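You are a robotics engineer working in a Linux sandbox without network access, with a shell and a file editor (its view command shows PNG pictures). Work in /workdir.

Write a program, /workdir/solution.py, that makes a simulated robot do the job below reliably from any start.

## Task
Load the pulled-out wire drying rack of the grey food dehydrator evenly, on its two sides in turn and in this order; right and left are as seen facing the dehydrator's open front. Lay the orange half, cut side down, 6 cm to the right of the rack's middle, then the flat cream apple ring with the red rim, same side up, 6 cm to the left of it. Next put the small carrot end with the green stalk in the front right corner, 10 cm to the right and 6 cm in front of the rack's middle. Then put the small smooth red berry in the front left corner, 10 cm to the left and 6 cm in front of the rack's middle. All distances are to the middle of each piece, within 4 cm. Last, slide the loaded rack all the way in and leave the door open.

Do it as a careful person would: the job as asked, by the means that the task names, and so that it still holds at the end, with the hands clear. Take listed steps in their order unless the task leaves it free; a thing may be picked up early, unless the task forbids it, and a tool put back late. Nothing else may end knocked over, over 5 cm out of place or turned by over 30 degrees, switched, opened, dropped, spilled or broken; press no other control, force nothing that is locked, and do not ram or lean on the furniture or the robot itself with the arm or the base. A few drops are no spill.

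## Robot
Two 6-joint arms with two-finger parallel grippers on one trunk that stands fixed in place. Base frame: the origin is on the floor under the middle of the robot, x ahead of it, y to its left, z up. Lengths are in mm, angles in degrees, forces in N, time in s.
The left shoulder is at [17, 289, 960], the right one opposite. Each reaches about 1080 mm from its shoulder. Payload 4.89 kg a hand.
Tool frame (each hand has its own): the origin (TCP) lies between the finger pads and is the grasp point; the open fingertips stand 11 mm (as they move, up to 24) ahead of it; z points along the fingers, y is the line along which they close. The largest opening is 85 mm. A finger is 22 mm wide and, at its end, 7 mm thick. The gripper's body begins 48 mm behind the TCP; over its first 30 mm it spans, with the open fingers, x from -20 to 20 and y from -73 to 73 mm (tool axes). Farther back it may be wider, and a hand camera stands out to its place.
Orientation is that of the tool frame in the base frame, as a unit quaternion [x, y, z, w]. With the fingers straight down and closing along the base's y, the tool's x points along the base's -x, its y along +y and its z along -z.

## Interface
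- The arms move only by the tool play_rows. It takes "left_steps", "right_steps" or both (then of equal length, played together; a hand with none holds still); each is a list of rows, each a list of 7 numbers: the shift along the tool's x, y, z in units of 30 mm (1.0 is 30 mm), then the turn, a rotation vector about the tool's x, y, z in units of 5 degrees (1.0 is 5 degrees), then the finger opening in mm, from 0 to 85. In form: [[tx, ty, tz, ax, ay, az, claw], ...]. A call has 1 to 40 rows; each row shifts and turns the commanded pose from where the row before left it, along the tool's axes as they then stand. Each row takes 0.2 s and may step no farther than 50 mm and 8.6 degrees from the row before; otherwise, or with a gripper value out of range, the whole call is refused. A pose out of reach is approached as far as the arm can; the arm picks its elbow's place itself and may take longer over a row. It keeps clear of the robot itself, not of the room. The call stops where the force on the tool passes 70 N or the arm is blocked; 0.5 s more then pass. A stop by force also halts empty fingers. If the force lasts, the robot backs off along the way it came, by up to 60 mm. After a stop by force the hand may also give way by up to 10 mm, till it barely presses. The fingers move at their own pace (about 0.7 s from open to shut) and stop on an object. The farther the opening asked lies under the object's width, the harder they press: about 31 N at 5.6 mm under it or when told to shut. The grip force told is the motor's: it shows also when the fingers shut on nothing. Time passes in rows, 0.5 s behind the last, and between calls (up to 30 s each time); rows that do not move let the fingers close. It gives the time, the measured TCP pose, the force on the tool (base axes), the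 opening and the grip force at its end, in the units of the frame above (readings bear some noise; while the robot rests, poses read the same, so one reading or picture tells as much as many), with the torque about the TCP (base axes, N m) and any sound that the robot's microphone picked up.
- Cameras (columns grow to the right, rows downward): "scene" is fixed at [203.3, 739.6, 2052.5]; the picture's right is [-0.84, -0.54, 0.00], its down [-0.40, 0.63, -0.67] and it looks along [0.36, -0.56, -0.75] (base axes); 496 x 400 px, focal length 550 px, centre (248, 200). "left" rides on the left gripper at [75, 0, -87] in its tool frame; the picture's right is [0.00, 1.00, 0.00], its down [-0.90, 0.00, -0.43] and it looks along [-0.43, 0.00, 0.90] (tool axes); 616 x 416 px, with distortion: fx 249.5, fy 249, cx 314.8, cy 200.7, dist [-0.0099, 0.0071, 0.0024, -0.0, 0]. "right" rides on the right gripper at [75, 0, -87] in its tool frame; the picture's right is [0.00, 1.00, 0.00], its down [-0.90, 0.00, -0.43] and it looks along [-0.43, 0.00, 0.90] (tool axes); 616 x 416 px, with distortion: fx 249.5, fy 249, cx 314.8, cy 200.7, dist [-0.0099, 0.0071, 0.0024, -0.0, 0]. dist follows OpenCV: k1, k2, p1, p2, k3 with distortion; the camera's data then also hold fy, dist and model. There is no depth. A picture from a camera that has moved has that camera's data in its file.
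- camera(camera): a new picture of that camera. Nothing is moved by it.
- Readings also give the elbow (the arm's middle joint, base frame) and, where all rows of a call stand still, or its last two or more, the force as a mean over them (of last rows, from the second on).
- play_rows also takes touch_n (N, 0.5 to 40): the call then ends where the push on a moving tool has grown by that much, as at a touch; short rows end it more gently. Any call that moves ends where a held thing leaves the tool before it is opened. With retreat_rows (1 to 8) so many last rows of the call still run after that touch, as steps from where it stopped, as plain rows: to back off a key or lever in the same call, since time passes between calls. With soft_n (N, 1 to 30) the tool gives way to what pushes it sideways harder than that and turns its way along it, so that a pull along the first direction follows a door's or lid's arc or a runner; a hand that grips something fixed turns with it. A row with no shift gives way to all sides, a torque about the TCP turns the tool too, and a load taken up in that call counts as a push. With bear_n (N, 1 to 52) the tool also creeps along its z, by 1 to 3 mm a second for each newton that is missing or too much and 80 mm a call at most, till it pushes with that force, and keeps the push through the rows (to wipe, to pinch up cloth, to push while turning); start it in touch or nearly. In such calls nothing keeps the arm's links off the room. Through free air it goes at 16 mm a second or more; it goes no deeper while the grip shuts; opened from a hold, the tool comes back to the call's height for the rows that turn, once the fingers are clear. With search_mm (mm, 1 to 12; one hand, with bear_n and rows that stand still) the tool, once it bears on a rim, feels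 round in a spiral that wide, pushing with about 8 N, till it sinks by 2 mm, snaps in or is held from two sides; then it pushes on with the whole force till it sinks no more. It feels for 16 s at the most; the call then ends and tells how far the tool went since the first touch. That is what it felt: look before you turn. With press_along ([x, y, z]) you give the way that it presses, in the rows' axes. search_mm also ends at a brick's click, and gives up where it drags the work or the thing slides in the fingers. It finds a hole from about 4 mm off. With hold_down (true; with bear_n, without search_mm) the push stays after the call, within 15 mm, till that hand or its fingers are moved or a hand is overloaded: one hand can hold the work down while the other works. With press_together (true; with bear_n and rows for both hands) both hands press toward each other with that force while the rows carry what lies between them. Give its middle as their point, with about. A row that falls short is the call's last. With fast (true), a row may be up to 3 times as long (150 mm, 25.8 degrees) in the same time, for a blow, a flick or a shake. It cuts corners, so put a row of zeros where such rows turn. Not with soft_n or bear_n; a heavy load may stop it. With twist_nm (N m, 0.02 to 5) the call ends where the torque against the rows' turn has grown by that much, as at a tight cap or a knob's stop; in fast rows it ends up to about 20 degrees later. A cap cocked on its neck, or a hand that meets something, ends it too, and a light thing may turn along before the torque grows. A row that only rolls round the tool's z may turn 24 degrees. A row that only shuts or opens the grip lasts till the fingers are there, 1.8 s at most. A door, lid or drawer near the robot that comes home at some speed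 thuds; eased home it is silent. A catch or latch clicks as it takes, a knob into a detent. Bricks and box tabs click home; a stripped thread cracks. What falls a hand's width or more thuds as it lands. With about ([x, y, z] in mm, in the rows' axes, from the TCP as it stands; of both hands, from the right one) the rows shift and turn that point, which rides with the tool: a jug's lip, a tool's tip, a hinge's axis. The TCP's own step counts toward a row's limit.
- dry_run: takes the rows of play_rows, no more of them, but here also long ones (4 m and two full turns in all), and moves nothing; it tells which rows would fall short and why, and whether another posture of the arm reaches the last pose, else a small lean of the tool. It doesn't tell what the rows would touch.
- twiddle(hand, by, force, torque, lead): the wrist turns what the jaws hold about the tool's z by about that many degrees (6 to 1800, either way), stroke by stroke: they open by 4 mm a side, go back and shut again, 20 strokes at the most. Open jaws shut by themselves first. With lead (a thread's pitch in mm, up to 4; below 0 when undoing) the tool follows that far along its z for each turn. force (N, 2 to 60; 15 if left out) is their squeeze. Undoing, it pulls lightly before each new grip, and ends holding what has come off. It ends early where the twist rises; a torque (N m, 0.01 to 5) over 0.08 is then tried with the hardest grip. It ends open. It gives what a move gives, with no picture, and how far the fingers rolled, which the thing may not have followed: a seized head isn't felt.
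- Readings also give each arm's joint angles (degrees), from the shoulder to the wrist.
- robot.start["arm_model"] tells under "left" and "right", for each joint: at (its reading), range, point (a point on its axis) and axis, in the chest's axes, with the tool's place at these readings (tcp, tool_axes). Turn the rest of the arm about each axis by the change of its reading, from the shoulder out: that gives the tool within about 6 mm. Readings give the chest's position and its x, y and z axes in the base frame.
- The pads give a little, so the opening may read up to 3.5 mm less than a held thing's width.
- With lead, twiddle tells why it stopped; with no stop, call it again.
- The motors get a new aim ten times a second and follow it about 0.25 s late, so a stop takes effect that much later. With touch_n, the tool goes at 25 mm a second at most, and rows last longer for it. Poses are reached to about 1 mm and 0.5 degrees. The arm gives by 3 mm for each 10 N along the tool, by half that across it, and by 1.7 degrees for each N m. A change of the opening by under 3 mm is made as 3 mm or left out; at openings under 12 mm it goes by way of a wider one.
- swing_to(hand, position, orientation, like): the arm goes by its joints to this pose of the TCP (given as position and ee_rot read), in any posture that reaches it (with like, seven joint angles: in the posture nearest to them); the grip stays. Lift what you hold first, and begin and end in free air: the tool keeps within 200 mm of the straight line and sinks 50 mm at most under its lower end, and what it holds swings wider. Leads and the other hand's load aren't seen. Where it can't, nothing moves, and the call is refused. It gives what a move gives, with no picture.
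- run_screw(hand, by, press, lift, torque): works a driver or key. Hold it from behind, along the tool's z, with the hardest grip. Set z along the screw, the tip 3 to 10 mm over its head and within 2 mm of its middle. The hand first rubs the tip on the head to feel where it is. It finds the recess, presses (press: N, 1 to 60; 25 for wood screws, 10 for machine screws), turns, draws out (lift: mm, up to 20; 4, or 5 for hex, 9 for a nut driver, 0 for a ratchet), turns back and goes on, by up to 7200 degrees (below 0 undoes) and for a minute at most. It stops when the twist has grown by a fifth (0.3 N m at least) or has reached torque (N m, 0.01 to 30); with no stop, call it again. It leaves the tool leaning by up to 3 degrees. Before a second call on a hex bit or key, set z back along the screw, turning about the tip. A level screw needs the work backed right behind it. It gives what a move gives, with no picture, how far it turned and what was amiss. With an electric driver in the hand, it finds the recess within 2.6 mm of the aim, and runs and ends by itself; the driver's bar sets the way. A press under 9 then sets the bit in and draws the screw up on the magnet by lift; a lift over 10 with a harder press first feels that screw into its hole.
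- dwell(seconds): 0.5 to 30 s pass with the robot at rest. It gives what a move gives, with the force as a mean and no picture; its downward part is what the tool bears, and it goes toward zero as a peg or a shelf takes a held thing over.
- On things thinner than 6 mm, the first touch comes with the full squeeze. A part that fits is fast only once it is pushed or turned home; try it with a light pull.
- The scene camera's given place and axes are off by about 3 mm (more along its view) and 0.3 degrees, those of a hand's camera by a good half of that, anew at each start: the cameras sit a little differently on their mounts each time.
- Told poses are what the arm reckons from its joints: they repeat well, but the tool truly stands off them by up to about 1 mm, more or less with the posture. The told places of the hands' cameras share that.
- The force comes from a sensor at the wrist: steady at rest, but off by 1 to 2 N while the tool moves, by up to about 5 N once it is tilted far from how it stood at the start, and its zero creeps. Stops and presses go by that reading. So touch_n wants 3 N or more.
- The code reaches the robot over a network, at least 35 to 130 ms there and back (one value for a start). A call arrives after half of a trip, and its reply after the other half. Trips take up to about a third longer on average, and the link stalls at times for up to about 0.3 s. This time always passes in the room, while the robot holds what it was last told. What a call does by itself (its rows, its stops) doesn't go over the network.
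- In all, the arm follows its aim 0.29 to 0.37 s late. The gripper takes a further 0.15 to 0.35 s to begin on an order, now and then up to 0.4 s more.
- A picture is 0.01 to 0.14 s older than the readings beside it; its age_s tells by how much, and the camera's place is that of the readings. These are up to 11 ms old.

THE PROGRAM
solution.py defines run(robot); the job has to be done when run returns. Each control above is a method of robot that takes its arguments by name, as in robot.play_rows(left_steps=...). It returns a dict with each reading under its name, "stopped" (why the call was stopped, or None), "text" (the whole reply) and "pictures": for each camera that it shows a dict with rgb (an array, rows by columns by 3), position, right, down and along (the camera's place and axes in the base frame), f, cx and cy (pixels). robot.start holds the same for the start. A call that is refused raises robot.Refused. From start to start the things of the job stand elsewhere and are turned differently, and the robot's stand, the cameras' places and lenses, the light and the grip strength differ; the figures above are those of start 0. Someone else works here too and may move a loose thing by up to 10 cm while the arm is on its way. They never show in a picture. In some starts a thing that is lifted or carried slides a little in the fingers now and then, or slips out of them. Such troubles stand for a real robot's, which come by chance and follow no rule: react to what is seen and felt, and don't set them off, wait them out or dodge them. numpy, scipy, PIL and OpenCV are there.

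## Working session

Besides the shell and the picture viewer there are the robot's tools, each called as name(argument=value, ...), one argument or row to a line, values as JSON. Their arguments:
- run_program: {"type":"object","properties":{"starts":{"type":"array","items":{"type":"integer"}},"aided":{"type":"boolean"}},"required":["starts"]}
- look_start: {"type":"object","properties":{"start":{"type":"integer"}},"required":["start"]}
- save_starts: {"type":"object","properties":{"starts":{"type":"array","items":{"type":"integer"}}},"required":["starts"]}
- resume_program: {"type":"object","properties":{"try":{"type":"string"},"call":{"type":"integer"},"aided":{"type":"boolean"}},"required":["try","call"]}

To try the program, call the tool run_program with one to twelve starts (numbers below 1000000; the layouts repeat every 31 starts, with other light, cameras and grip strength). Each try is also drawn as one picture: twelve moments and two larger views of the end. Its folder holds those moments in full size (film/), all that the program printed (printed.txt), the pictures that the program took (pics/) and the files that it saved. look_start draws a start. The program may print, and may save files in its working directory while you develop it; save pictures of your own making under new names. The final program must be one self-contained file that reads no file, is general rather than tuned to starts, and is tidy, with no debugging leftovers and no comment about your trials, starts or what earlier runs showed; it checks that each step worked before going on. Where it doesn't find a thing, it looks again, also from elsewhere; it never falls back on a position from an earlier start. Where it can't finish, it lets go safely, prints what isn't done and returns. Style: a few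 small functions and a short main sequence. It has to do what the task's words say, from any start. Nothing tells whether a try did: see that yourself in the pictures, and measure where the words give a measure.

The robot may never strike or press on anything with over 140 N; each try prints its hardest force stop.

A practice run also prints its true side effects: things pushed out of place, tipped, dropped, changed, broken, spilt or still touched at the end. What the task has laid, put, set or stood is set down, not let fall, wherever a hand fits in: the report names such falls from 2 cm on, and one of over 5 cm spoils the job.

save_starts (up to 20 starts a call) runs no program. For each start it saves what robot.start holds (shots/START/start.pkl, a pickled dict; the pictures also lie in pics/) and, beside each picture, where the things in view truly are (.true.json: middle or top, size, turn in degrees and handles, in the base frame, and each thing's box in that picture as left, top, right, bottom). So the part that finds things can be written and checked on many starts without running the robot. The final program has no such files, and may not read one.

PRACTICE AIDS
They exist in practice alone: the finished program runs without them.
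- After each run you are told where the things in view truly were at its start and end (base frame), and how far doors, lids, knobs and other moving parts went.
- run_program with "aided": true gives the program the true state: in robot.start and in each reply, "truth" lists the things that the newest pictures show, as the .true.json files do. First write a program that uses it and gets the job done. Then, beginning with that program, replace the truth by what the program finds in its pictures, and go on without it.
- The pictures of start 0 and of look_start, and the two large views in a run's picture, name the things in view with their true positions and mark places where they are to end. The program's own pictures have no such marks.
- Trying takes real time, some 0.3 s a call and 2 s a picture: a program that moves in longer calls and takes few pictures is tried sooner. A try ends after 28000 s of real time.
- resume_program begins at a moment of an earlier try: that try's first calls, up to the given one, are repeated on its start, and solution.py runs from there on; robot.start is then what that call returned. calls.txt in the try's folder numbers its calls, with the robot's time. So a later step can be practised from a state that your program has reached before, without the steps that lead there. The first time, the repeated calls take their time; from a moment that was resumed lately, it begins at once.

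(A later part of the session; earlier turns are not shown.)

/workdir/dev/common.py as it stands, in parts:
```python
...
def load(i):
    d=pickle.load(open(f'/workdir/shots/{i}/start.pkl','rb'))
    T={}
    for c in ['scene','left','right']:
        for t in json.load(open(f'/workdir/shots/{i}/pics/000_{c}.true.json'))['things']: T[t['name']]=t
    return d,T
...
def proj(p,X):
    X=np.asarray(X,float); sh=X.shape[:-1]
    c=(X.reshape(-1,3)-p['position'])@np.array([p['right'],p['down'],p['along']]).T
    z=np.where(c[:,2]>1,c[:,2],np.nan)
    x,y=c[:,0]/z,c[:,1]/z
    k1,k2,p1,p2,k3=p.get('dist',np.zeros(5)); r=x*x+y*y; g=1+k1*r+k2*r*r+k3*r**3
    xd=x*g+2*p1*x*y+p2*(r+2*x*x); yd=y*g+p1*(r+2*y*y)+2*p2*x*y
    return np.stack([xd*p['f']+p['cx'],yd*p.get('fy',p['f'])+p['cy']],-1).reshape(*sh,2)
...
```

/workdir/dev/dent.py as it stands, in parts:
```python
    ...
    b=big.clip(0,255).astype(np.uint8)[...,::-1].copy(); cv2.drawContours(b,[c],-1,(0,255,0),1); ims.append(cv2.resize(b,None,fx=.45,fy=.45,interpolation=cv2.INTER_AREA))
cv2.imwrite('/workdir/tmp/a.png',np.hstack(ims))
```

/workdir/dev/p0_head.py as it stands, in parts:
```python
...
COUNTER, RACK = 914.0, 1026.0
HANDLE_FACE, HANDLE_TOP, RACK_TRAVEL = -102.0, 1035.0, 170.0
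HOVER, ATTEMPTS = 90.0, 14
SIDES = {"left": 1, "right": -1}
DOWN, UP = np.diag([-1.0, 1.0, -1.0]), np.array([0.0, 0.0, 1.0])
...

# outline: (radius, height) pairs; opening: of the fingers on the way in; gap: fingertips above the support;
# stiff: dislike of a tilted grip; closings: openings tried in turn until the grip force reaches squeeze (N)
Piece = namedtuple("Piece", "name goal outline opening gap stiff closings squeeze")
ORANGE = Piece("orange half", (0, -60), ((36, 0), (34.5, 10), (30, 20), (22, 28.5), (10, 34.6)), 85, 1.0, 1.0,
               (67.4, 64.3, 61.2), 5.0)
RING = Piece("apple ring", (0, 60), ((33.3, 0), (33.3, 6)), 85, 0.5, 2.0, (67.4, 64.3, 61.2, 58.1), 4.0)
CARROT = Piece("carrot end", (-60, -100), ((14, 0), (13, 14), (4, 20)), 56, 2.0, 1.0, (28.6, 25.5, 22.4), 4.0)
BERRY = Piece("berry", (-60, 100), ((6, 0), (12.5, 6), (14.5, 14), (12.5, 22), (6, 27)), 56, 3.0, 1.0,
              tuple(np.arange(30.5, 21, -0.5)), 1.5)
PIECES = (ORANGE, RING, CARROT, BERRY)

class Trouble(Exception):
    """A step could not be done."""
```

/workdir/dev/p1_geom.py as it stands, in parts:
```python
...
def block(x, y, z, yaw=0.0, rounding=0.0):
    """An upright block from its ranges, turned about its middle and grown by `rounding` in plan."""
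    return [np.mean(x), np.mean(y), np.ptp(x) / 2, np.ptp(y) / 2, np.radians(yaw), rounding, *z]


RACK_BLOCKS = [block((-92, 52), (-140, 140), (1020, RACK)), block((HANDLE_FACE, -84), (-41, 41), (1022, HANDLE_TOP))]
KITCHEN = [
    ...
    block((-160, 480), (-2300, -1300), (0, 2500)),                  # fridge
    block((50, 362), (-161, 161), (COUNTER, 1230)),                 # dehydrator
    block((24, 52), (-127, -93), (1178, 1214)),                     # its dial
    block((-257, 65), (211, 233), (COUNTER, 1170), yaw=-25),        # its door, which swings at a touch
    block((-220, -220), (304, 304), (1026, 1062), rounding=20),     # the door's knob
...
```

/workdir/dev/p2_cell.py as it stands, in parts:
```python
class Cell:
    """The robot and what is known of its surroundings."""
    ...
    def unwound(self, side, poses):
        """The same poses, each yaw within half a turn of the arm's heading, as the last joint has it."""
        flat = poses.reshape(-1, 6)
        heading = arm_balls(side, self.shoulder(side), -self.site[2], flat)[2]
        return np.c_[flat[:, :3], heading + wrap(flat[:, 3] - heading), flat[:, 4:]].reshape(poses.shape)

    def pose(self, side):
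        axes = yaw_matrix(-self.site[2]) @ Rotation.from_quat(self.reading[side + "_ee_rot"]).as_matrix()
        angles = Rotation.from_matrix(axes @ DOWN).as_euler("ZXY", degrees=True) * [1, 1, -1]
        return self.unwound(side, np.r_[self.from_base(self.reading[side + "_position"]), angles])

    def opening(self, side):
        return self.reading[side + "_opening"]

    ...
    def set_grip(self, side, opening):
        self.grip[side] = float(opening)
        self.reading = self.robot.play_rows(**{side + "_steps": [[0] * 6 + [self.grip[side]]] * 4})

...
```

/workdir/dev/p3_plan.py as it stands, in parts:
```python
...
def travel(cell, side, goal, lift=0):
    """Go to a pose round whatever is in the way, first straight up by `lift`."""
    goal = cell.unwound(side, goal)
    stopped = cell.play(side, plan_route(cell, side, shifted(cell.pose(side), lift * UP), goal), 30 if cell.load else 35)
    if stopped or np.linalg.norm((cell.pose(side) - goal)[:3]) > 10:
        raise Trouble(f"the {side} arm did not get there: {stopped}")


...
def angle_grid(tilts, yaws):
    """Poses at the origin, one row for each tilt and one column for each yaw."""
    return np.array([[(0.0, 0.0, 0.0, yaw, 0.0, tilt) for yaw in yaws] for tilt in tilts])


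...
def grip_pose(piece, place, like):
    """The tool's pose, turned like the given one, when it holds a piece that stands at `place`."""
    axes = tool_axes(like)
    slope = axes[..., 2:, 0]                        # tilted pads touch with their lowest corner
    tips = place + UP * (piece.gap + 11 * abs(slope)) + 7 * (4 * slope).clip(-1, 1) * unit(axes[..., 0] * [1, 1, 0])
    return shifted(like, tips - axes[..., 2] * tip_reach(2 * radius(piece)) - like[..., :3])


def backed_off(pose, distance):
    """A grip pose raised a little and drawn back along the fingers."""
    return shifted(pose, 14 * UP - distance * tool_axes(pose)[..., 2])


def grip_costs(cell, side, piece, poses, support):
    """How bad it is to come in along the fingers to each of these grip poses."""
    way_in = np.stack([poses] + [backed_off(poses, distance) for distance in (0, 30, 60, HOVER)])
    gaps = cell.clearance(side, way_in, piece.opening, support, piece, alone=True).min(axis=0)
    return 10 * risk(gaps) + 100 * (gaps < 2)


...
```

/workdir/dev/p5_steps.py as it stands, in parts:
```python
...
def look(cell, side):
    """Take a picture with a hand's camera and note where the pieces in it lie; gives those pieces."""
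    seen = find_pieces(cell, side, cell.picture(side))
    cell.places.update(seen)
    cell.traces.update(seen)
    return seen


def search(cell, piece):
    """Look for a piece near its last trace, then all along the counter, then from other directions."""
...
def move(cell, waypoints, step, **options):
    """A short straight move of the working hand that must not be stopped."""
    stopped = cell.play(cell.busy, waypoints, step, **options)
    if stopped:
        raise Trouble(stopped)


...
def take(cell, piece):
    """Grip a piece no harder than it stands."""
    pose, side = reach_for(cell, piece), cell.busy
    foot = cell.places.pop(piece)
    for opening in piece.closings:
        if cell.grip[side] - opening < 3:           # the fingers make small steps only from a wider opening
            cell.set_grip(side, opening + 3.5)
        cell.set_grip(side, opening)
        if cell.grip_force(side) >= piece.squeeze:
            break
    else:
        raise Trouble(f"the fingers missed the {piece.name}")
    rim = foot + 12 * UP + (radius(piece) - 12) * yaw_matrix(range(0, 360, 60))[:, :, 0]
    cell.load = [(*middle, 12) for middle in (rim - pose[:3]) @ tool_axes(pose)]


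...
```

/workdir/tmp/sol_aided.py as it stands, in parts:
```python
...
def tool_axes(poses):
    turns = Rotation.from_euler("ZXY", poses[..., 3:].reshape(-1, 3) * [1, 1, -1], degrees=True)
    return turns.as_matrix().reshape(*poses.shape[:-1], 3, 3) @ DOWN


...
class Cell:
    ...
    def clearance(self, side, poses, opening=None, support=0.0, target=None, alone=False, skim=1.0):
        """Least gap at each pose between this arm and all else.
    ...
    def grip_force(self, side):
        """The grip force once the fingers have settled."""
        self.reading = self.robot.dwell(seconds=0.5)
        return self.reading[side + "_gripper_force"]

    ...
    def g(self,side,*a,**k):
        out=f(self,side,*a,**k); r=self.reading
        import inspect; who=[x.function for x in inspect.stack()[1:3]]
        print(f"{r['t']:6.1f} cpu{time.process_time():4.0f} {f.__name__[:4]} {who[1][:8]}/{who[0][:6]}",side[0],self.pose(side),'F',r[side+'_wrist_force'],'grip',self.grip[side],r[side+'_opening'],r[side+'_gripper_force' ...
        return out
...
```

```bash
cd /workdir/dev; cat > crop.py <<'E'
import pickle,sys,numpy as np,cv2
from common import proj
def patch(f,name,half=50,s=0.33,dz=3):
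    q=pickle.load(open(f,'rb')); t=[t for t in q['truth'] if t['name']==name][0]; c=np.array(t['centre']); a=np.radians(t['yaw'])
    U,V=np.meshgrid(np.arange(-half,half,s),np.arange(half,-half,-s))
    X=np.stack([c[0]+U*np.cos(a)-V*np.sin(a),c[1]+U*np.sin(a)+V*np.cos(a),U*0+c[2]+dz],-1)
    m=np.nan_to_num(proj(q['pic'],X),nan=-1).astype(np.float32)
    im=cv2.remap(q['pic']['rgb'],m[...,0],m[...,1],cv2.INTER_CUBIC)[...,::-1].copy()
    cv2.circle(im,(im.shape[0]//2,)*2,int(34/s),(0,255,0),1); cv2.putText(im,f[-18:],(2,12),0,.45,(255,255,255)); return im
if __name__=='__main__':
    ims=[patch('/workdir/runs/'+f+'.pkl',sys.argv[1]) for f in sys.argv[2:]]
    while len(ims)%4: ims.append(ims[0]*0)
    cv2.imwrite('/workdir/tmp/a.png',np.vstack([np.hstack(ims[k:k+4]) for k in range(0,len(ims),4)]))
E
python crop.py "apple ring" 027_start21/p009 027_start21/p010 027_start21/p012 027_start21/p013 027_start21/p014 027_start21/p020 027_start3/p007 027_start3/p008; python - <<'E'
from common import load
print({i:load(i)[1].get('apple ring',{}).get('size') for i in range(0,31,3)})
E
```

```text
{0: [68.0, 65.0, 6.0], 3: [68.0, 65.0, 6.0], 6: [68.0, 65.0, 6.0], 9: [68.0, 65.0, 6.0], 12: [68.0, 65.0, 6.0], 15: [68.0, 65.0, 6.0], 18: [68.0, 65.0, 6.0], 21: [68.0, 65.0, 6.0], 24: [68.0, 65.0, 6.0], 27: [68.0, 65.0, 6.0], 30: [68.0, 65.0, 6.0]}
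```

View /workdir/tmp/a.png

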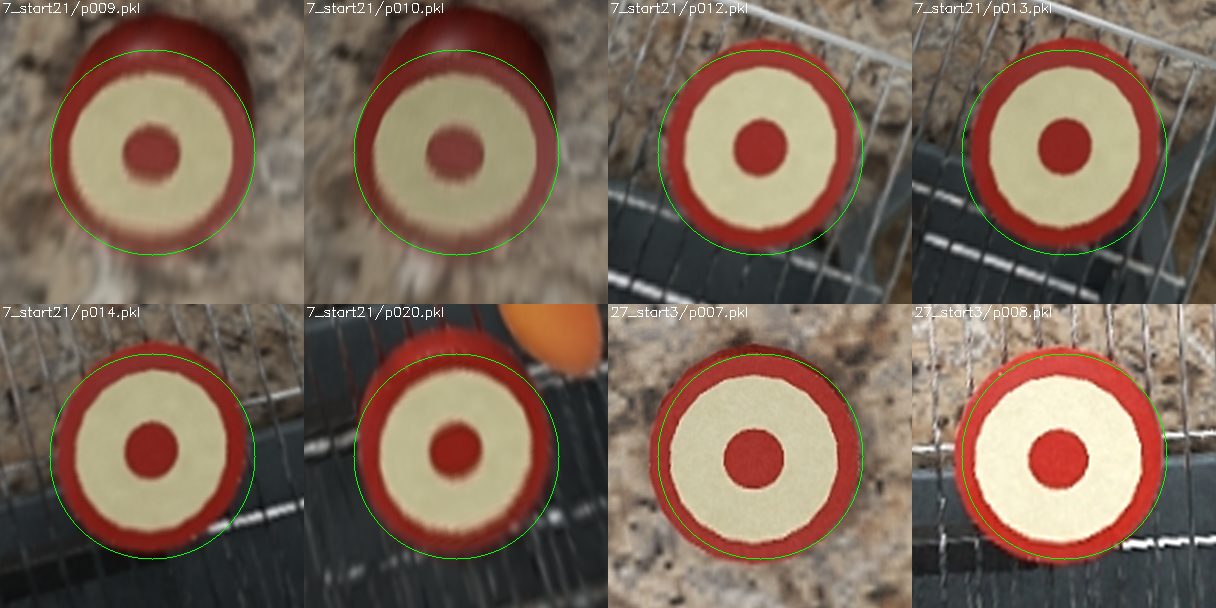

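```bash
cd /workdir/dev; cat > squash.py <<'E'
import pickle,sys,glob,os,numpy as np,cv2
from common import proj
def cream(q):
    t=[t for t in q['truth'] or [] if t['name']=='apple ring']
    if not t: return
    t=t[0]; c=np.array(t['centre']); s=.25
    if np.linalg.norm(c-q['pic']['position'])>300: return
    U,V=np.meshgrid(np.arange(-45,45,s),np.arange(-45,45,s))
    m=np.nan_to_num(proj(q['pic'],np.stack([c[0]+U,c[1]+V,U*0+c[2]+3],-1)),nan=-1).astype(np.float32)
    im=cv2.remap(q['pic']['rgb'],m[...,0],m[...,1],cv2.INTER_CUBIC).astype(np.float32); g=im[...,1]; r=np.hypot(U,V)
    hi=np.median(g[(r>14)&(r<20)]); lo=np.percentile(g[(r>27)&(r<33)],25)
    n,l=cv2.connectedComponents((g>(hi+lo)/2).astype(np.uint8)); k=np.bincount(l[(r>14)&(r<20)]).argmax()
    cs=max(cv2.findContours((l==k).astype(np.uint8),0,1)[0],key=len); e=cv2.fitEllipse(cs)
    return '%.1fx%.1f'%(e[1][1]*s,e[1][0]*s)
for d in sys.argv[1:]:
    out=[]
    for f in sorted(glob.glob(d+'/p*.pkl')):
        q=pickle.load(open(f,'rb'))
        if q['tag'].startswith(('look/reach','look/put')):
            a=cream(q)
            if a: out.append(q['tag'][5]+f[-6:-4]+':'+a)
    print(os.path.basename(d),*out[:9])
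E
python squash.py ../runs/019_* ../runs/025_* ../runs/027_*
```

```text
019_start1 r06:54.2x54.2 r07:54.3x54.2 p08:54.5x54.4 p14:54.8x54.4
019_start18 r21:53.4x53.3 r22:53.3x53.2 p23:53.6x53.4 r28:106.2x106.2 p29:53.5x53.3
019_start21 r06:53.6x53.1 r07:53.9x53.4 p08:53.3x52.2 p14:53.6x52.1
019_start7 r09:53.9x53.7 r10:54.5x54.3 p11:54.1x53.8 r16:98.9x26.4 p17:54.5x54.1
025_start11 r06:54.4x54.3 r07:54.7x54.6 p08:54.4x54.2 p14:54.4x54.2
025_start12 r06:54.0x53.7 r07:54.0x53.9 r08:53.9x53.7 r09:53.8x53.7 p10:53.5x53.4 r14:106.2x106.2 r15:106.2x106.2 p16:53.8x53.7
025_start17 r06:53.0x52.6 r07:52.4x52.2 p08:53.0x52.7 p14:52.8x52.8
025_start18 r09:53.5x53.4 r10:53.3x53.3 p11:53.8x53.7
025_start21 r06:53.7x53.2 r07:53.9x53.7 p08:53.5x50.5 p14:53.8x50.9
025_start29 r09:54.5x54.4 r10:55.0x54.8 r12:54.6x54.6 r13:54.8x54.6 p14:54.7x54.7 p20:54.6x54.2
027_start1 r06:54.3x54.1 r07:54.5x54.4 p08:54.3x54.1
027_start18 r06:53.5x53.4 r07:53.4x53.4 p08:53.8x53.6 p14:53.6x53.3
027_start2 r06:53.7x53.7 r07:53.9x53.7 p08:53.9x53.8 p14:54.2x53.9
027_start21 r09:53.7x53.4 r10:53.6x53.5 r12:53.5x49.4 r13:52.9x48.9 p14:53.4x49.3 p20:53.7x49.6
027_start29 r08:54.7x54.6 r09:55.1x54.9 p10:54.8x54.7 p16:54.7x54.3
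027_start3 r06:54.5x54.4 r07:55.0x54.8 p08:54.7x54.6 p14:54.6x54.4
027_start4 r06:53.8x53.5 r07:54.1x54.0 p08:54.0x54.0 p14:53.9x53.8
027_start7 r06:54.1x53.9 r07:54.2x53.9 p08:54.1x53.9 r13:91.9x48.1 p14:53.8x53.6
```

```bash
cd /workdir/dev; python - <<'E'
import pickle
for f in ('027_start21/p010','027_start21/p012','027_start21/p014','025_start21/p008'):
    q=pickle.load(open(f'../runs/{f}.pkl','rb')); print([t for t in q['truth'] if 'ring' in t['name']])
E
cat > x_exp.py <<'E'

def run(robot):
    import pickle
    np.set_printoptions(suppress=True,precision=1)
    cell = Cell(robot); cell.site=np.array([502.,-559.,-45.]); cell.busy=side='left'
    n=0
    def shot(tag):
        nonlocal n
        r=robot.camera(camera=side); n+=1
        pickle.dump(dict(pic=r['pictures'][side],truth=r.get('truth'),tag='look/reach'),open(f'p{n:03d}.pkl','wb'))
        print('shot',n,tag,[(t['centre'],t['yaw'],t['tilt'],t['size']) for t in r['truth'] if 'ring' in t['name']])
    shot('open')
    for o in (67.4,64.3,61.2,58.1):
        for k in range(4):
            r=robot.play_rows(left_steps=[[0]*6+[o]])
            print(o,r['t'],r['left_opening'],r['left_gripper_force'],r['left_wrist_force'],r['left_position'],r['stopped'])
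        shot(o)
    robot.play_rows(left_steps=[[0]*6+[85]]*4); shot('open')
E
cat p0_head.py p1_geom.py p2_cell.py p3_plan.py x_exp.py > ../solution.py
```

```text
[{'name': 'apple ring', 'centre': [715.0, -234.0, 917.0], 'size': [68.0, 65.0, 6.0], 'yaw': 36.0, 'tilt': 0, 'foot_top_z': [914.0, 920.0]}]
[{'name': 'apple ring', 'centre': [522.0, -467.0, 1029.0], 'size': [68.0, 65.0, 6.0], 'yaw': 65.0, 'tilt': 0, 'foot_top_z': [1026.0, 1032.0]}]
[{'name': 'apple ring', 'centre': [536.0, -509.0, 1029.0], 'size': [68.0, 65.0, 6.0], 'yaw': 30.0, 'tilt': 0, 'foot_top_z': [1026.0, 1032.0]}]
[{'name': 'apple ring', 'centre': [537.0, -509.0, 1029.0], 'size': [68.0, 65.0, 6.0], 'yaw': 56.0, 'tilt': 0, 'foot_top_z': [1026.0, 1032.0]}]
```

resume_program(
  try="027_start21",
  call=56,
  aided=true,
)

```text
start 21: the program ran to its end; ended at 128 s after 23 calls; force stops 0; side effects: none; picture: runs/031_start21/film.png
truly, at the start (base frame, mm): orange half middle [200.0, -722.0, 932.0], turned 138.0 degrees; dehydrator middle rack top [502.0, -559.0, 1026.0], turned -135.0 degrees; apple ring middle [715.0, -234.0, 917.0], turned 36.0 degrees; carrot end middle [282.0, -757.0, 924.0], turned -154.0 degrees; frozen strawberry middle [827.0, -225.0, 927.0], turned 105.0 degrees; dehydrator middle tray middle [515.0, -571.0, 1024.0], slid to 170.0 (shut 0.0, open 170.0); dehydrator dial middle [454.0, -666.0, 1196.0], turned to 0.0 degrees (shut 0.0, open 180.0); upper pantry left door middle [115.0, -1043.0, 1597.0], turned to 0.0 degrees (shut 0.0, open 92.0); dehydrator door middle [591.0, -332.0, 1041.0], turned to 115.0 degrees (shut 0.0, open 115.0)
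truly, at the end (base frame, mm): orange half middle [451.0, -592.0, 1044.0], turned 115.0 degrees; dehydrator middle rack top [502.0, -559.0, 1026.0], turned -135.0 degrees; apple ring middle [715.0, -236.0, 917.0], turned 36.0 degrees; carrot end middle [282.0, -757.0, 924.0], turned -154.0 degrees; frozen strawberry middle [827.0, -225.0, 927.0], turned 105.0 degrees; dehydrator middle tray middle [515.0, -571.0, 1024.0], slid to 170.0 (shut 0.0, open 170.0); dehydrator door middle [591.0, -332.0, 1041.0], turned to 115.0 degrees (shut 0.0, open 115.0); gadget cabinet top drawer middle [921.0, -242.0, 785.0], slid to 0.0 (shut 0.0, open 400.0); egg cooker button middle [994.0, -190.0, 940.0], slid to -0.0 (shut 0.0, open 3.0); wide-mouth jar middle [869.0, -545.0, 975.0], turned -135.0 degrees; egg cooker lid middle [1055.0, -263.0, 1027.0], turned to -0.0 degrees (shut 0.0, open 100.0); egg cooker middle [1068.0, -276.0, 952.0], turned -135.0 degrees; lid middle [869.0, -545.0, 1033.0], turned -135.0 degrees; gadget cabinet upper middle drawer middle [915.0, -236.0, 615.0], slid to 0.0 (shut 0.0, open 400.0); upper pantry left door middle [115.0, -1043.0, 1597.0], turned to 0.0 degrees (shut 0.0, open 92.0); dehydrator dial middle [454.0, -666.0, 1196.0], turned to 0.0 degrees (shut 0.0, open 180.0)
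truly, parts that move: dehydrator middle tray slides from 0 (shut) to 170 (open) mm: 170 at the start, 170 to 170 on the way, 170 at the end; dehydrator dial turns from 0 (shut) to 180 (open) degrees: 0 at the start, 0 to 0 on the way, 0 at the end; upper pantry left door turns from 0 (shut) to 92 (open) degrees: 0 at the start, 0 to 0 on the way, 0 at the end; dehydrator door turns from 0 (shut) to 115 (open) degrees: 115 at the start, 115 to 115 on the way, 115 at the end; dehydrator top tray slides from 0 (shut) to 170 (open) mm: 0 at the start, 0 to 0 on the way, 0 at the end; pot cabinet drawer slides from 0 (shut) to 384 (open) mm: 0 at the start, 0 to 0 on the way, 0 at the end; dehydrator bottom tray slides from 0 (shut) to 170 (open) mm: 0 at the start, 0 to 0 on the way, 0 at the end; egg cooker button slides from 0 (shut) to 3 (open) mm: -0 at the start, -0 to -0 on the way, -0 at the end
shot 1 open [([715.0, -234.0, 917.0], 36.0, 0, [68.0, 65.0, 6.0])]
67.4 108.7 67.1 0.1 [0.3, 0.5, -0.2] [711.3, -227.4, 933.1] None
67.4 109.6 67.1 0.0 [0.4, 0.6, -0.1] [711.2, -227.4, 933.1] None
67.4 110.5 67.1 0.1 [0.5, 0.7, -0.3] [711.2, -227.4, 933.1] None
67.4 111.5 67.1 0.1 [0.3, 0.4, -0.1] [711.3, -227.4, 933.1] None
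shot 2 67.4 [([715.0, -234.0, 917.0], 36.0, 0, [68.0, 65.0, 6.0])]
64.3 113.2 64.8 2.2 [0.6, 0.6, 0.0] [711.2, -227.4, 933.2] None
64.3 114.2 64.8 2.3 [0.5, 0.6, 0.4] [711.2, -227.4, 933.2] None
64.3 115.1 64.8 1.8 [0.5, 0.5, 0.5] [711.2, -227.4, 933.2] None
64.3 116.1 64.8 1.6 [0.5, 0.5, 0.1] [711.2, -227.4, 933.2] None
shot 3 64.3 [([715.0, -234.0, 917.0], 36.0, 0, [68.0, 65.0, 6.0])]
61.2 118.5 60.8 3.9 [0.1, 0.6, 1.5] [711.4, -227.1, 933.7] stopped in row 1 (left hand): the held thing left the tool; the commanded pose is now the measured one
61.2 119.5 60.8 3.6 [0.5, 0.5, 0.1] [711.4, -227.1, 933.7] None
61.2 120.4 60.8 4.3 [0.3, 0.5, 0.2] [711.4, -227.1, 933.7] None
61.2 121.4 60.8 4.0 [0.5, 0.2, -0.2] [711.4, -227.1, 933.7] None
shot 4 61.2 [([715.0, -236.0, 917.0], 36.0, 0, [68.0, 65.0, 6.0])]
58.1 123.3 60.8 8.4 [0.0, 0.4, 0.0] [711.3, -227.0, 934.1] stopped in row 1 (left hand): the held thing left the tool; the commanded pose is now the measured one
58.1 124.2 59.9 6.3 [0.4, 0.7, 0.2] [711.0, -227.1, 934.3] None
58.1 125.2 59.9 5.8 [0.3, 0.7, 0.5] [711.0, -227.1, 934.3] None
58.1 126.2 59.9 6.5 [0.2, 0.5, 0.5] [711.0, -227.1, 934.3] None
shot 5 58.1 [([715.0, -236.0, 917.0], 36.0, 0, [68.0, 65.0, 6.0])]
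shot 6 open [([715.0, -236.0, 917.0], 36.0, 0, [68.0, 65.0, 6.0])]
```

```bash
cd /workdir/dev; python squash.py ../runs/031_start21; python - <<'E'
import pickle,cv2,numpy as np
ims=[]
for n in range(1,7):
    q=pickle.load(open(f'../runs/031_start21/p{n:03d}.pkl','rb')); im=q['pic']['rgb'][::-1,::-1,::-1][120:270,180:420]
    ims.append(cv2.resize(im,None,fx=2,fy=2,interpolation=cv2.INTER_CUBIC))
cv2.imwrite('../tmp/a.png',np.vstack([np.hstack(ims[:3]),np.hstack(ims[3:])]))
E
```

```text
031_start21 r01:90.5x68.1 r02:82.0x58.5 r03:83.8x59.5 r04:88.0x58.2 r05:86.6x58.0 r06:91.9x71.7
```

View /workdir/tmp/a.png

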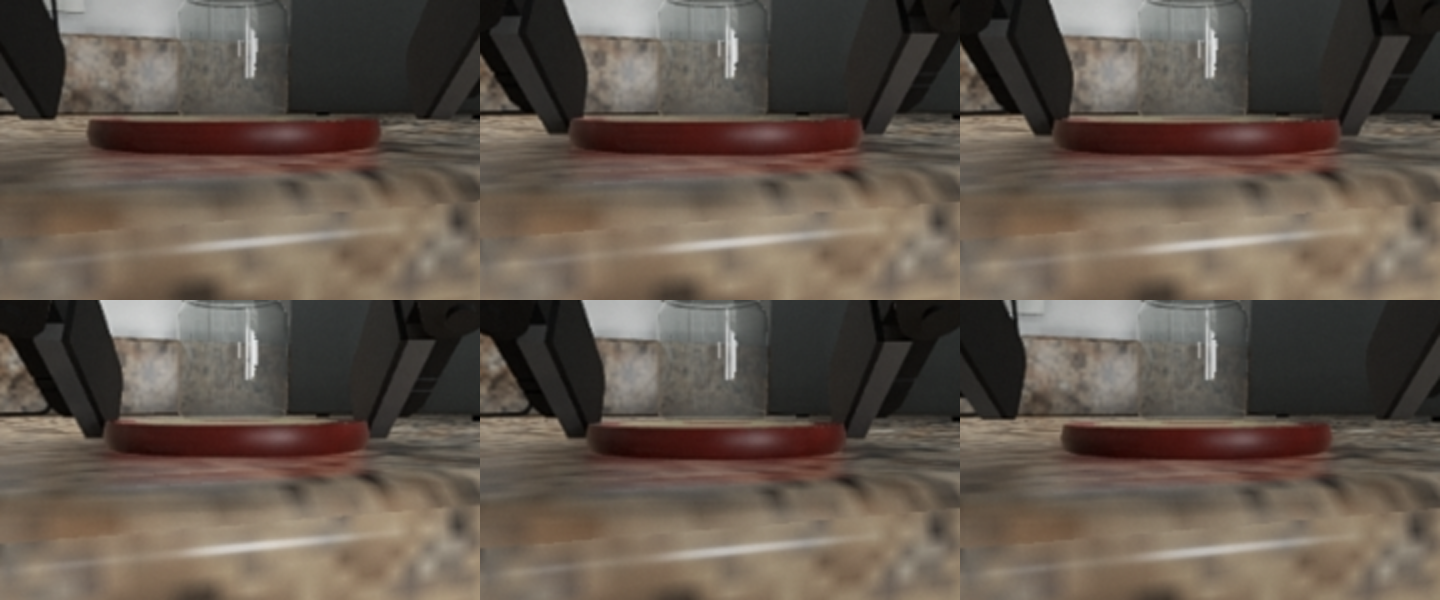

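```bash
cd /workdir/dev; cat > x_exp.py <<'E'

def _run(robot):
    global plan_grip
    cell = Cell(robot)
    r=[t for t in cell.robot.start['truth'] if t['name']=='dehydrator middle rack'][0]
    cell.site=np.array([*r['top'][:2],r['yaw']+90]); _true['site']=cell.site.copy()
    search(cell,RING)
    for tilt in (25,35,45,55):
        def plan_grip(cell,piece):
            place=cell.places[piece]; side='left'
            poses = cell.unwound(side, grip_pose(piece, place, angle_grid([tilt], range(-30, 31, 5))))
            c=grip_costs(cell,side,piece,poses,place[2])+abs(poses[...,3]+10)/100
            print('Tilt',tilt,c.min()); return side,poses[0,c.argmin()]
        try: take(cell,RING)
        except Trouble as e: print('Trouble',e); break
        print('Grip',cell.grip['left'],cell.opening('left'),cell.reading['left_gripper_force'])
        p=cell.pose('left'); cell.set_grip('left',85); cell.load=[]
        move(cell,[backed_off(p,0),backed_off(p,HOVER)],12)
        travel(cell,'left',backed_off(grip_pose(RING,cell.traces[RING],np.array([0,0,0,-10,0,15.])),HOVER))
        (lambda: 0)(); put2(cell)
def put2(cell): look(cell,'left')
E
cat p0_head.py p1_geom.py p2_cell.py p3_plan.py p5_steps.py x_log.py x_aided.py x_exp.py > ../solution.py
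```

```text
(no output)
```

run_program(
  starts=[3,4],
  aided=true,
)

```text
start 3: the program ran to its end; ended at 129 s after 75 calls; force stops 0; side effects: none; picture: runs/032_start3/film.png
truly, at the start (base frame, mm): orange half middle [668.0, -304.0, 932.0], turned 179.0 degrees; dehydrator middle rack top [750.0, -90.0, 1026.0], turned -90.0 degrees; apple ring middle [692.0, 449.0, 917.0], turned 82.0 degrees; carrot end middle [794.0, -400.0, 924.0], turned 6.0 degrees; frozen strawberry middle [788.0, 322.0, 927.0], turned -60.0 degrees; dehydrator middle tray middle [768.0, -90.0, 1024.0], slid to 170.0 (shut 0.0, open 170.0); dehydrator door middle [652.0, 133.0, 1041.0], turned to 115.0 degrees (shut 0.0, open 115.0)
truly, at the end (base frame, mm): orange half middle [668.0, -304.0, 932.0], turned 179.0 degrees; dehydrator middle rack top [750.0, -90.0, 1026.0], turned -90.0 degrees; apple ring middle [693.0, 448.0, 917.0], turned 82.0 degrees; carrot end middle [794.0, -400.0, 924.0], turned 6.0 degrees; frozen strawberry middle [788.0, 322.0, 927.0], turned -60.0 degrees; dehydrator middle tray middle [768.0, -90.0, 1024.0], slid to 170.0 (shut 0.0, open 170.0); egg cooker button middle [837.0, 518.0, 940.0], slid to -0.0 (shut 0.0, open 3.0); egg cooker lid middle [932.0, 510.0, 1027.0], turned to -0.0 degrees (shut 0.0, open 100.0); gadget cabinet top drawer middle [823.0, 430.0, 785.0], slid to 0.0 (shut 0.0, open 400.0); egg cooker middle [951.0, 510.0, 952.0], turned -90.0 degrees; dehydrator door middle [652.0, 133.0, 1041.0], turned to 115.0 degrees (shut 0.0, open 115.0); pitcher of waffle batter middle [882.0, 759.0, 974.0], turned -110.0 degrees; gadget cabinet upper middle drawer middle [814.0, 430.0, 615.0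], slid to 0.0 (shut 0.0, open 400.0)
truly, parts that move: dehydrator middle tray slides from 0 (shut) to 170 (open) mm: 170 at the start, 170 to 170 on the way, 170 at the end; dehydrator door turns from 0 (shut) to 115 (open) degrees: 115 at the start, 115 to 115 on the way, 115 at the end; dehydrator dial turns from 0 (shut) to 180 (open) degrees: 0 at the start, 0 to 0 on the way, 0 at the end; dehydrator top tray slides from 0 (shut) to 170 (open) mm: 0 at the start, 0 to 0 on the way, 0 at the end; egg cooker lid turns from 0 (shut) to 100 (open) degrees: -0 at the start, -0 to -0 on the way, -0 at the end; gadget cabinet top drawer slides from 0 (shut) to 400 (open) mm: 0 at the start, 0 to 0 on the way, 0 at the end; gadget cabinet upper middle drawer slides from 0 (shut) to 400 (open) mm: 0 at the start, 0 to 0 on the way, 0 at the end; egg cooker button slides from 0 (shut) to 3 (open) mm: -0 at the start, -0 to -0 on the way, -0 at the end
Tilt 25 0.18923124137018144
Grip 64.3 66.0 4.6
Tilt 35 0.270766910177362
Grip 64.3 66.0 4.4
Tilt 45 0.56143077752394
Grip 61.2 64.5 8.9
Tilt 55 1.1525144833051806
Grip 61.2 63.5 8.3

start 4: the program ran to its end; ended at 104 s after 61 calls; force stops 0; side effects: none; picture: runs/032_start4/film.png
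truly, at the start (base frame, mm): orange half middle [711.0, -367.0, 932.0], turned 92.0 degrees; dehydrator middle rack top [700.0, -40.0, 1026.0], turned -90.0 degrees; apple ring middle [740.0, 476.0, 917.0], turned 81.0 degrees; carrot end middle [659.0, -298.0, 924.0], turned 94.0 degrees; frozen strawberry middle [597.0, 555.0, 927.0], turned -64.0 degrees; dehydrator middle tray middle [718.0, -40.0, 1024.0], slid to 170.0 (shut 0.0, open 170.0); dehydrator dial middle [742.0, -150.0, 1196.0], turned to 0.0 degrees (shut 0.0, open 180.0); dehydrator door middle [602.0, 183.0, 1041.0], turned to 115.0 degrees (shut 0.0, open 115.0)
truly, at the end (base frame, mm): orange half middle [711.0, -367.0, 932.0], turned 92.0 degrees; dehydrator middle rack top [700.0, -40.0, 1026.0], turned -90.0 degrees; apple ring middle [742.0, 474.0, 917.0], turned 81.0 degrees; carrot end middle [659.0, -298.0, 924.0], turned 94.0 degrees; frozen strawberry middle [597.0, 555.0, 927.0], turned -64.0 degrees; dehydrator middle tray middle [718.0, -40.0, 1024.0], slid to 170.0 (shut 0.0, open 170.0); egg cooker button middle [787.0, 568.0, 940.0], slid to -0.0 (shut 0.0, open 3.0); egg cooker lid middle [883.0, 560.0, 1027.0], turned to -0.0 degrees (shut 0.0, open 100.0); gadget cabinet top drawer middle [773.0, 480.0, 785.0], slid to 0.0 (shut 0.0, open 400.0); egg cooker middle [901.0, 560.0, 952.0], turned -90.0 degrees; dehydrator door middle [602.0, 183.0, 1041.0], turned to 115.0 degrees (shut 0.0, open 115.0); pitcher of waffle batter middle [833.0, 809.0, 974.0], turned -110.0 degrees; gadget cabinet upper middle drawer middle [764.0, 480.0, 615.0], slid to 0.0 (shut 0.0, open 400.0); wide-mouth jar middle [1031.0, 260.0, 975.0], turned -90.0 degrees; lid middle [1031.0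, 260.0, 1033.0], turned -90.0 degrees; egg cooker cord middle [1104.0, 446.0, 960.0]
truly, parts that move: dehydrator middle tray slides from 0 (shut) to 170 (open) mm: 170 at the start, 170 to 170 on the way, 170 at the end; dehydrator dial turns from 0 (shut) to 180 (open) degrees: 0 at the start, 0 to 0 on the way, 0 at the end; dehydrator door turns from 0 (shut) to 115 (open) degrees: 115 at the start, 115 to 115 on the way, 115 at the end; dehydrator top tray slides from 0 (shut) to 170 (open) mm: 0 at the start, 0 to 0 on the way, 0 at the end; egg cooker button slides from 0 (shut) to 3 (open) mm: -0 at the start, -0 to -0 on the way, -0 at the end; egg cooker lid turns from 0 (shut) to 100 (open) degrees: -0 at the start, -0 to -0 on the way, -0 at the end; gadget cabinet top drawer slides from 0 (shut) to 400 (open) mm: 0 at the start, 0 to 0 on the way, 0 at the end; gadget cabinet upper middle drawer slides from 0 (shut) to 400 (open) mm: 0 at the start, 0 to 0 on the way, 0 at the end
Tilt 25 0.41821365449317094
Grip 61.2 62.5 4.5
Tilt 35 0.5789904711545129
Grip 61.2 63.6 8.4
Tilt 45 4.605688289574569
Grip 64.3 65.6 4.6
Tilt 55 125.830322265625
Trouble there is no room round the apple ring
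```

```bash
cd /workdir/dev; sed -i 's/out\[:9\]/out[:14]/' squash.py; python squash.py ../runs/032_*; grep -h "grip _run/take\|Tilt\|left the" ../runs/032_*/log.txt | cut -c1-150
```

```text
032_start3 r02:54.9x54.7 r03:55.4x55.0 p04:54.9x54.5 r05:55.1x54.7 r06:55.6x55.2 p07:54.8x54.5 r08:55.4x54.8 r09:56.2x55.6 p10:54.9x54.4 r11:55.9x55.1 r12:57.9x56.4 p13:54.8x54.5
032_start4 r02:53.9x53.7 r03:53.9x53.9 p04:53.9x53.8 r05:53.9x53.7 r06:54.1x53.9 p07:53.8x53.7 r08:53.9x53.6 r09:54.0x53.7 p10:54.0x53.8 r11:54.2x53.7
Tilt 25 0.18923124137018144
  31.9 cpu   5 grip _run/take l [-58.1 538.1 933.8  -9.7  -0.1  25. ] F [0.9, 0.3, -1.0] grip 67.4 67.6 0.2 
  34.9 cpu   5 grip _run/take l [-58.1 538.2 934.3  -9.7  -0.1  25. ] F [1.0, 0.5, 0.3] grip 64.3 66.0 4.6 
Tilt 35 0.270766910177362
  58.5 cpu   5 grip _run/take l [-60.8 539.4 934.7 -10.   -0.   34.6] F [0.8, 0.7, -0.9] grip 67.4 67.6 0.9 
  61.4 cpu   5 grip _run/take l [-61.  539.4 934.4  -9.9   0.1  34.7] F [0.3, 0.9, 1.2] grip 64.3 66.0 4.4 
Tilt 45 0.56143077752394
  85.9 cpu   5 grip _run/take l [-63.  539.2 933.8  -4.7  -0.   45.1] F [0.7, 1.2, -1.1] grip 67.4 67.6 0.5 
  88.8 cpu   5 grip _run/take l [-63.1 539.1 934.1  -4.7  -0.   45.1] F [0.6, 1.1, -0.1] grip 64.3 66.0 3.9 
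  91.6 cpu   5 grip _run/take l [-63.4 539.1 934.3  -4.6  -0.1  45.2] F [0.0, 1.2, 2.0] grip 61.2 64.5 8.9 
Tilt 55 1.1525144833051806
 116.2 cpu   5 grip _run/take l [-64.5 537.8 932.7   0.1   0.2  55.1] F [0.9, 1.2, -1.6] grip 67.4 67.3 0.0 
 118.8 cpu   5 grip _run/take l [-64.6 537.8 932.9   0.1   0.2  55.1] F [1.1, 1.3, -0.5] grip 64.3 65.7 2.5 
 121.8 cpu   5 grip _run/take l [-64.7 537.9 933.1   0.2  -0.2  54.9] F [0.8, 1.0, -1.0] grip 61.2 63.5 8.3 
Tilt 25 0.41821365449317094
  31.4 cpu   5 grip _run/take l [ 40.1 515.2 934.2   9.9   0.   25.2] F [-1.1, -0.8, -1.2] grip 67.4 67.1 0.0 
  34.0 cpu   5 grip _run/take l [ 40.  515.1 934.6   9.9   0.   25.2] F [-1.0, -0.8, -0.1] grip 64.3 64.9 1.3 
  37.0 cpu   5 grip _run/take l [ 39.9 515.1 934.9   9.9   0.   25.2] F [-1.2, -0.5, 0.7] grip 61.2 62.5 4.5 
Tilt 35 0.5789904711545129
  61.3 cpu   5 grip _run/take l [ 37.7 514.8 934.2   0.3   0.   35. ] F [-1.1, -0.4, -1.3] grip 67.4 67.1 0.1 
  63.9 cpu   5 grip _run/take l [ 37.7 514.8 934.5   0.3   0.   35. ] F [-0.9, 0.0, 0.2] grip 64.3 65.1 2.5 
  66.7 cpu   5 grip _run/take l [ 37.6 514.6 935.    0.3   0.   35. ] F [-1.2, -0.5, 0.1] grip 61.2 63.6 8.4 
Tilt 45 4.605688289574569
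  90.5 cpu   5 grip _run/take l [ 35.1 515.2 934.3 -10.2   0.1  44.8] F [-1.0, 0.3, -1.6] grip 67.4 67.5 0.8 
  93.5 cpu   5 grip _run/take l [ 35.1 515.3 934.8 -10.1   0.2  44.8] F [-0.9, 0.4, -0.1] grip 64.3 65.6 4.6 
Tilt 55 125.830322265625
```

```bash
cd /workdir/dev; python - <<'E'
s=open('p0_head.py').read()
i=s.index('# outline:'); j=s.index('PIECES = ')
s=s[:i]+'''# outline: (radius, height) pairs; opening: of the fingers on the way in; gap: fingertips above the support;
# stiff: dislike of a tilted grip; width: first opening tried for the grip; squeeze: most grip force wanted (N)
Piece = namedtuple("Piece", "name goal outline opening gap stiff width squeeze")
ORANGE = Piece("orange half", (0, -60), ((36, 0), (34.5, 10), (30, 20), (22, 28.5), (10, 34.6)), 85, 1.0, 1.0, 67.4, 10.0)
RING = Piece("apple ring", (0, 60), ((33.3, 0), (33.3, 6)), 85, 0.5, 2.0, 66.5, 4.0)
CARROT = Piece("carrot end", (-60, -100), ((14, 0), (13, 14), (4, 20)), 56, 2.0, 1.0, 27.5, 6.0)
BERRY = Piece("berry", (-60, 100), ((6, 0), (12.5, 6), (14.5, 14), (12.5, 22), (6, 27)), 56, 3.0, 1.0, 29.5, 2.5)
'''+s[j:]
s=s.replace("HOVER, ATTEMPTS = 90.0, 14","HOVER, ATTEMPTS = 90.0, 14\nGRIP_RATE = 2.7                                     # most N of grip force gained by closing 1 mm")
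open('p0_head.py','w').write(s)
s=open('p1_geom.py').read()
s=s.replace('''    block((50, 362), (-161, 161), (COUNTER, 1230)),                 # dehydrator
    block((24, 52), (-127, -93), (1178, 1214)),                     # its dial
''','''    block((50, 362), (-161, -141), (COUNTER, 1230)),                # dehydrator: right wall,
    block((50, 362), (141, 161), (COUNTER, 1230)),                  # left wall,
    block((50, 362), (-161, 161), (1158, 1230)),                    # head,
    block((66, 362), (-161, 161), (1086, 1230)),                    # top rack
    block((50, 362), (-161, 161), (COUNTER, 1020)),                 # and lower part
    block((24, 52), (-127, -93), (1178, 1214)),                     # its dial
''').replace("block((-92, 52), (-140, 140), (1020, RACK))","block((-92, 180), (-140, 140), (1020, RACK))")
open('p1_geom.py','w').write(s)
s=open('p5_steps.py').read()
i=s.index('    foot = cell.places.pop(piece)'); j=s.index('    rim = foot')
s=s[:i]+'''    foot, opening, force = cell.places.pop(piece), piece.width, 0.0
    while force < 0.6 * piece.squeeze:
        if opening < piece.width - 9:
            raise Trouble(f"the fingers missed the {piece.name}")
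        if cell.grip[side] - opening < 3:           # the fingers make small steps only from a wider opening
            cell.set_grip(side, opening + 3.5)
        cell.set_grip(side, opening)
        force = cell.grip_force(side)
        opening -= (piece.squeeze - force) / GRIP_RATE
'''+s[j:]
open('p5_steps.py','w').write(s)
E
cat > deep.py <<'E'
import numpy as np,sys
np.set_printoptions(suppress=True,precision=0,linewidth=200)
exec(''.join(open(f'/workdir/dev/{n}.py').read() for n in ['p0_head','p1_geom','p2_cell','p3_plan']))
from common import load as ld
for i in map(int,sys.argv[1:]):
    d,T=ld(i)
    class R: start=d
    c=Cell(R); r=T['dehydrator middle rack']; c.site=np.array([*r['top'][:2],r['yaw']+90])
    for p,pl in [(RING,(50,40)),(RING,(65,80)),(RING,(75,27)),(RING,(88,60)),(RING,(30,100)),(RING,(-50,10)),(ORANGE,(60,-30)),(ORANGE,(75,-90)),(ORANGE,(88,-60)),(CARROT,(35,-120)),(BERRY,(35,120)),(BERRY,(-50,10))]:
        c.places={q:np.r_[q.goal,RACK]-[11*(q in(RING,ORANGE)),0,0] for q in PIECES}; c.places[p]=np.r_[pl,RACK]
        try:
            side,pose=plan_grip(c,p); way=np.stack([pose]+[backed_off(pose,d) for d in (0,30,60,90)])
            print(i,p.name,pl,side,pose,c.clearance(side,way,p.opening,RACK,p,alone=True))
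        except Trouble as e: print(i,pl,e)
E
python deep.py 1 4
```

```text
1 apple ring (50, 40) right [  46.   39. 1047.   15.    0.   40.] [ 9.  9. 14. 32. 44.]
1 apple ring (65, 80) right [  60.   79. 1046.   10.    0.   45.] [ 4.  4.  7. 26. 38.]
1 (75, 27) no hand can get at the apple ring
1 (88, 60) no hand can get at the apple ring
1 apple ring (30, 100) right [  29.   99. 1047.   30.    0.   30.] [ 8.  8. 14. 19. 30.]
1 apple ring (-50, 10) right [ -48.    9. 1046.  -20.    0.   15.] [10. 10. 28. 55. 83.]
1 orange half (60, -30) right [  56.  -31. 1046.   10.    0.   45.] [ 4.  8. 11. 30. 36.]
1 (75, -90) no hand can get at the orange half
1 (88, -60) no hand can get at the orange half
1 carrot end (35, -120) right [  28. -113. 1052.  -45.    0.   45.] [ 3.  5. 14. 27. 34.]
1 berry (35, 120) right [  28.  113. 1053.   45.    0.   45.] [ 5.  5. 13. 26. 34.]
1 berry (-50, 10) right [ -58.   10. 1054.    0.    0.   40.] [ 5.  7. 29. 56. 82.]
4 apple ring (50, 40) right [  46.   39. 1047.   15.    0.   40.] [ 9.  9. 14. 32. 44.]
4 apple ring (65, 80) right [  60.   79. 1046.   10.    0.   45.] [ 4.  4.  7. 26. 38.]
4 (75, 27) no hand can get at the apple ring
4 (88, 60) no hand can get at the apple ring
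4 apple ring (30, 100) right [  29.   99. 1047.   30.    0.   30.] [ 8.  8. 14. 19. 30.]
4 apple ring (-50, 10) right [ -48.    9. 1046.  -20.    0.   15.] [10. 10. 28. 55. 83.]
4 orange half (60, -30) left [  56.  -31. 1046.   10.    0.   45.] [ 4.  8. 11. 30. 36.]
4 (75, -90) no hand can get at the orange half
4 (88, -60) no hand can get at the orange half
4 carrot end (35, -120) right [  28. -113. 1052.  -45.    0.   45.] [ 3.  5. 14. 27. 34.]
4 berry (35, 120) right [  28.  113. 1053.   45.    0.   45.] [ 5.  5. 13. 26. 34.]
4 berry (-50, 10) left [ -51.   10. 1054.   -0.    0.  -10.] [ 4.  9. 16. 11.  6.]
```

```bash
cd /workdir/dev; python - <<'E'
s=open('p3_plan.py').read()
s=s.replace('''    axes = tool_axes(like)
    slope = axes[..., 2:, 0] ''','''    axes = tool_axes(like)
    if place[2] == RACK:                            # a piece deep in the dehydrator is taken by its front part
        place = place - [np.clip(place[0] - 62, 0, 18), 0, 0]
    slope = axes[..., 2:, 0] ''')
s=s.replace("100 * (gaps < 2)","100 * (gaps < 0)")
open('p3_plan.py','w').write(s)
import pickle,cv2,numpy as np
from common import load
ims=[]
for i in range(31):
    p=load(i)[0]['pictures']['scene']; im=cv2.resize(p['rgb'][...,::-1],(248,200),interpolation=cv2.INTER_AREA); cv2.putText(im,str(i),(3,15),0,.5,(0,255,0)); ims.append(im)
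while len(ims)%7: ims.append(ims[0]*0)
cv2.imwrite('../tmp/a.png',np.vstack([np.hstack(ims[k:k+7]) for k in range(0,len(ims),7)]))
ims=[]
for r in ('027_start1','027_start18','027_start21','027_start4','009_start9','025_start12'):
    q=pickle.load(open(f'../runs/{r}/p001.pkl','rb')); ims.append(q['pic']['rgb'][::-1,::-1,::-1]); print(q['tag'],{k:v for k,v in q['pic'].items() if k not in('rgb','truth')})
cv2.imwrite('../tmp/b.png',np.vstack([np.hstack(ims[:3]),np.hstack(ims[3:])]))
E
```

```text
find_dehydrator/run/run/<module> {'position': array([ 443.2,  -38.2, 1394.1]), 'right': array([-2.e-04,  1.e+00,  1.e-03]), 'down': array([ 6.991e-01, -5.000e-04,  7.151e-01]), 'along': array([ 0.7151,  0.0008, -0.6991]), 'f': 249.5, 'cx': 314.8, 'cy': 200.7, 'fy': 249.0, 'dist': array([-0.0099,  0.0071,  0.0024, -0.    ,  0.    ]), 'model': 'radial', 'age_s': 0.05}
find_dehydrator/run/run/<module> {'position': array([ 491.9,   59.2, 1395.5]), 'right': array([ 6.e-04,  1.e+00, -7.e-04]), 'down': array([7.040e-01, 1.000e-04, 7.102e-01]), 'along': array([ 0.7102, -0.0009, -0.704 ]), 'f': 249.5, 'cx': 314.8, 'cy': 200.7, 'fy': 249.0, 'dist': array([-0.0099,  0.0071,  0.0024, -0.    ,  0.    ]), 'model': 'radial', 'age_s': 0.027}
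find_dehydrator/run/run/<module> {'position': array([ 332.3, -388. , 1442.8]), 'right': array([ 7.095e-01,  7.047e-01, -3.000e-04]), 'down': array([ 0.5746, -0.5783,  0.5792]), 'along': array([ 0.408 , -0.4112, -0.8152]), 'f': 249.5, 'cx': 314.8, 'cy': 200.7, 'fy': 249.0, 'dist': array([-0.0099,  0.0071,  0.0024, -0.    ,  0.    ]), 'model': 'radial', 'age_s': 0.041}
find_dehydrator/run/run/<module> {'position': array([ 467.9, -100.3, 1441.7]), 'right': array([-2.572e-01,  9.664e-01, -2.000e-04]), 'down': array([0.7867, 0.2095, 0.5807]), 'along': array([ 0.5612,  0.1492, -0.8141]), 'f': 249.5, 'cx': 314.8, 'cy': 200.7, 'fy': 249.0, 'dist': array([-0.0099,  0.0071,  0.0024, -0.    ,  0.    ]), 'model': 'radial', 'age_s': 0.047}
find_dehydrator/run/<module>/_run_code {'position': array([ 473.2,    9.3, 1381.5]), 'right': array([-0.0037,  1.    ,  0.0057]), 'down': array([ 0.5679, -0.0026,  0.8231]), 'along': array([ 0.8231,  0.0063, -0.5678]), 'f': 249.5, 'cx': 314.8, 'cy': 200.7, 'fy': 249.0, 'dist': array([-0.0099,  0.0071,  0.0024, -0.    ,  0.    ]), 'model': 'radial', 'age_s': 0.112}
find_dehydrator/run/run/<module> {'position': array([ 542.5,  107.9, 1394.8]), 'right': array([-0.0026,  1.    , -0.0023]), 'down': array([0.7013, 0.0034, 0.7129]), 'along': array([ 7.129e-01,  3.000e-04, -7.013e-01]), 'f': 249.5, 'cx': 314.8, 'cy': 200.7, 'fy': 249.0, 'dist': array([-0.0099,  0.0071,  0.0024, -0.    ,  0.    ]), 'model': 'radial', 'age_s': 0.041}
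```

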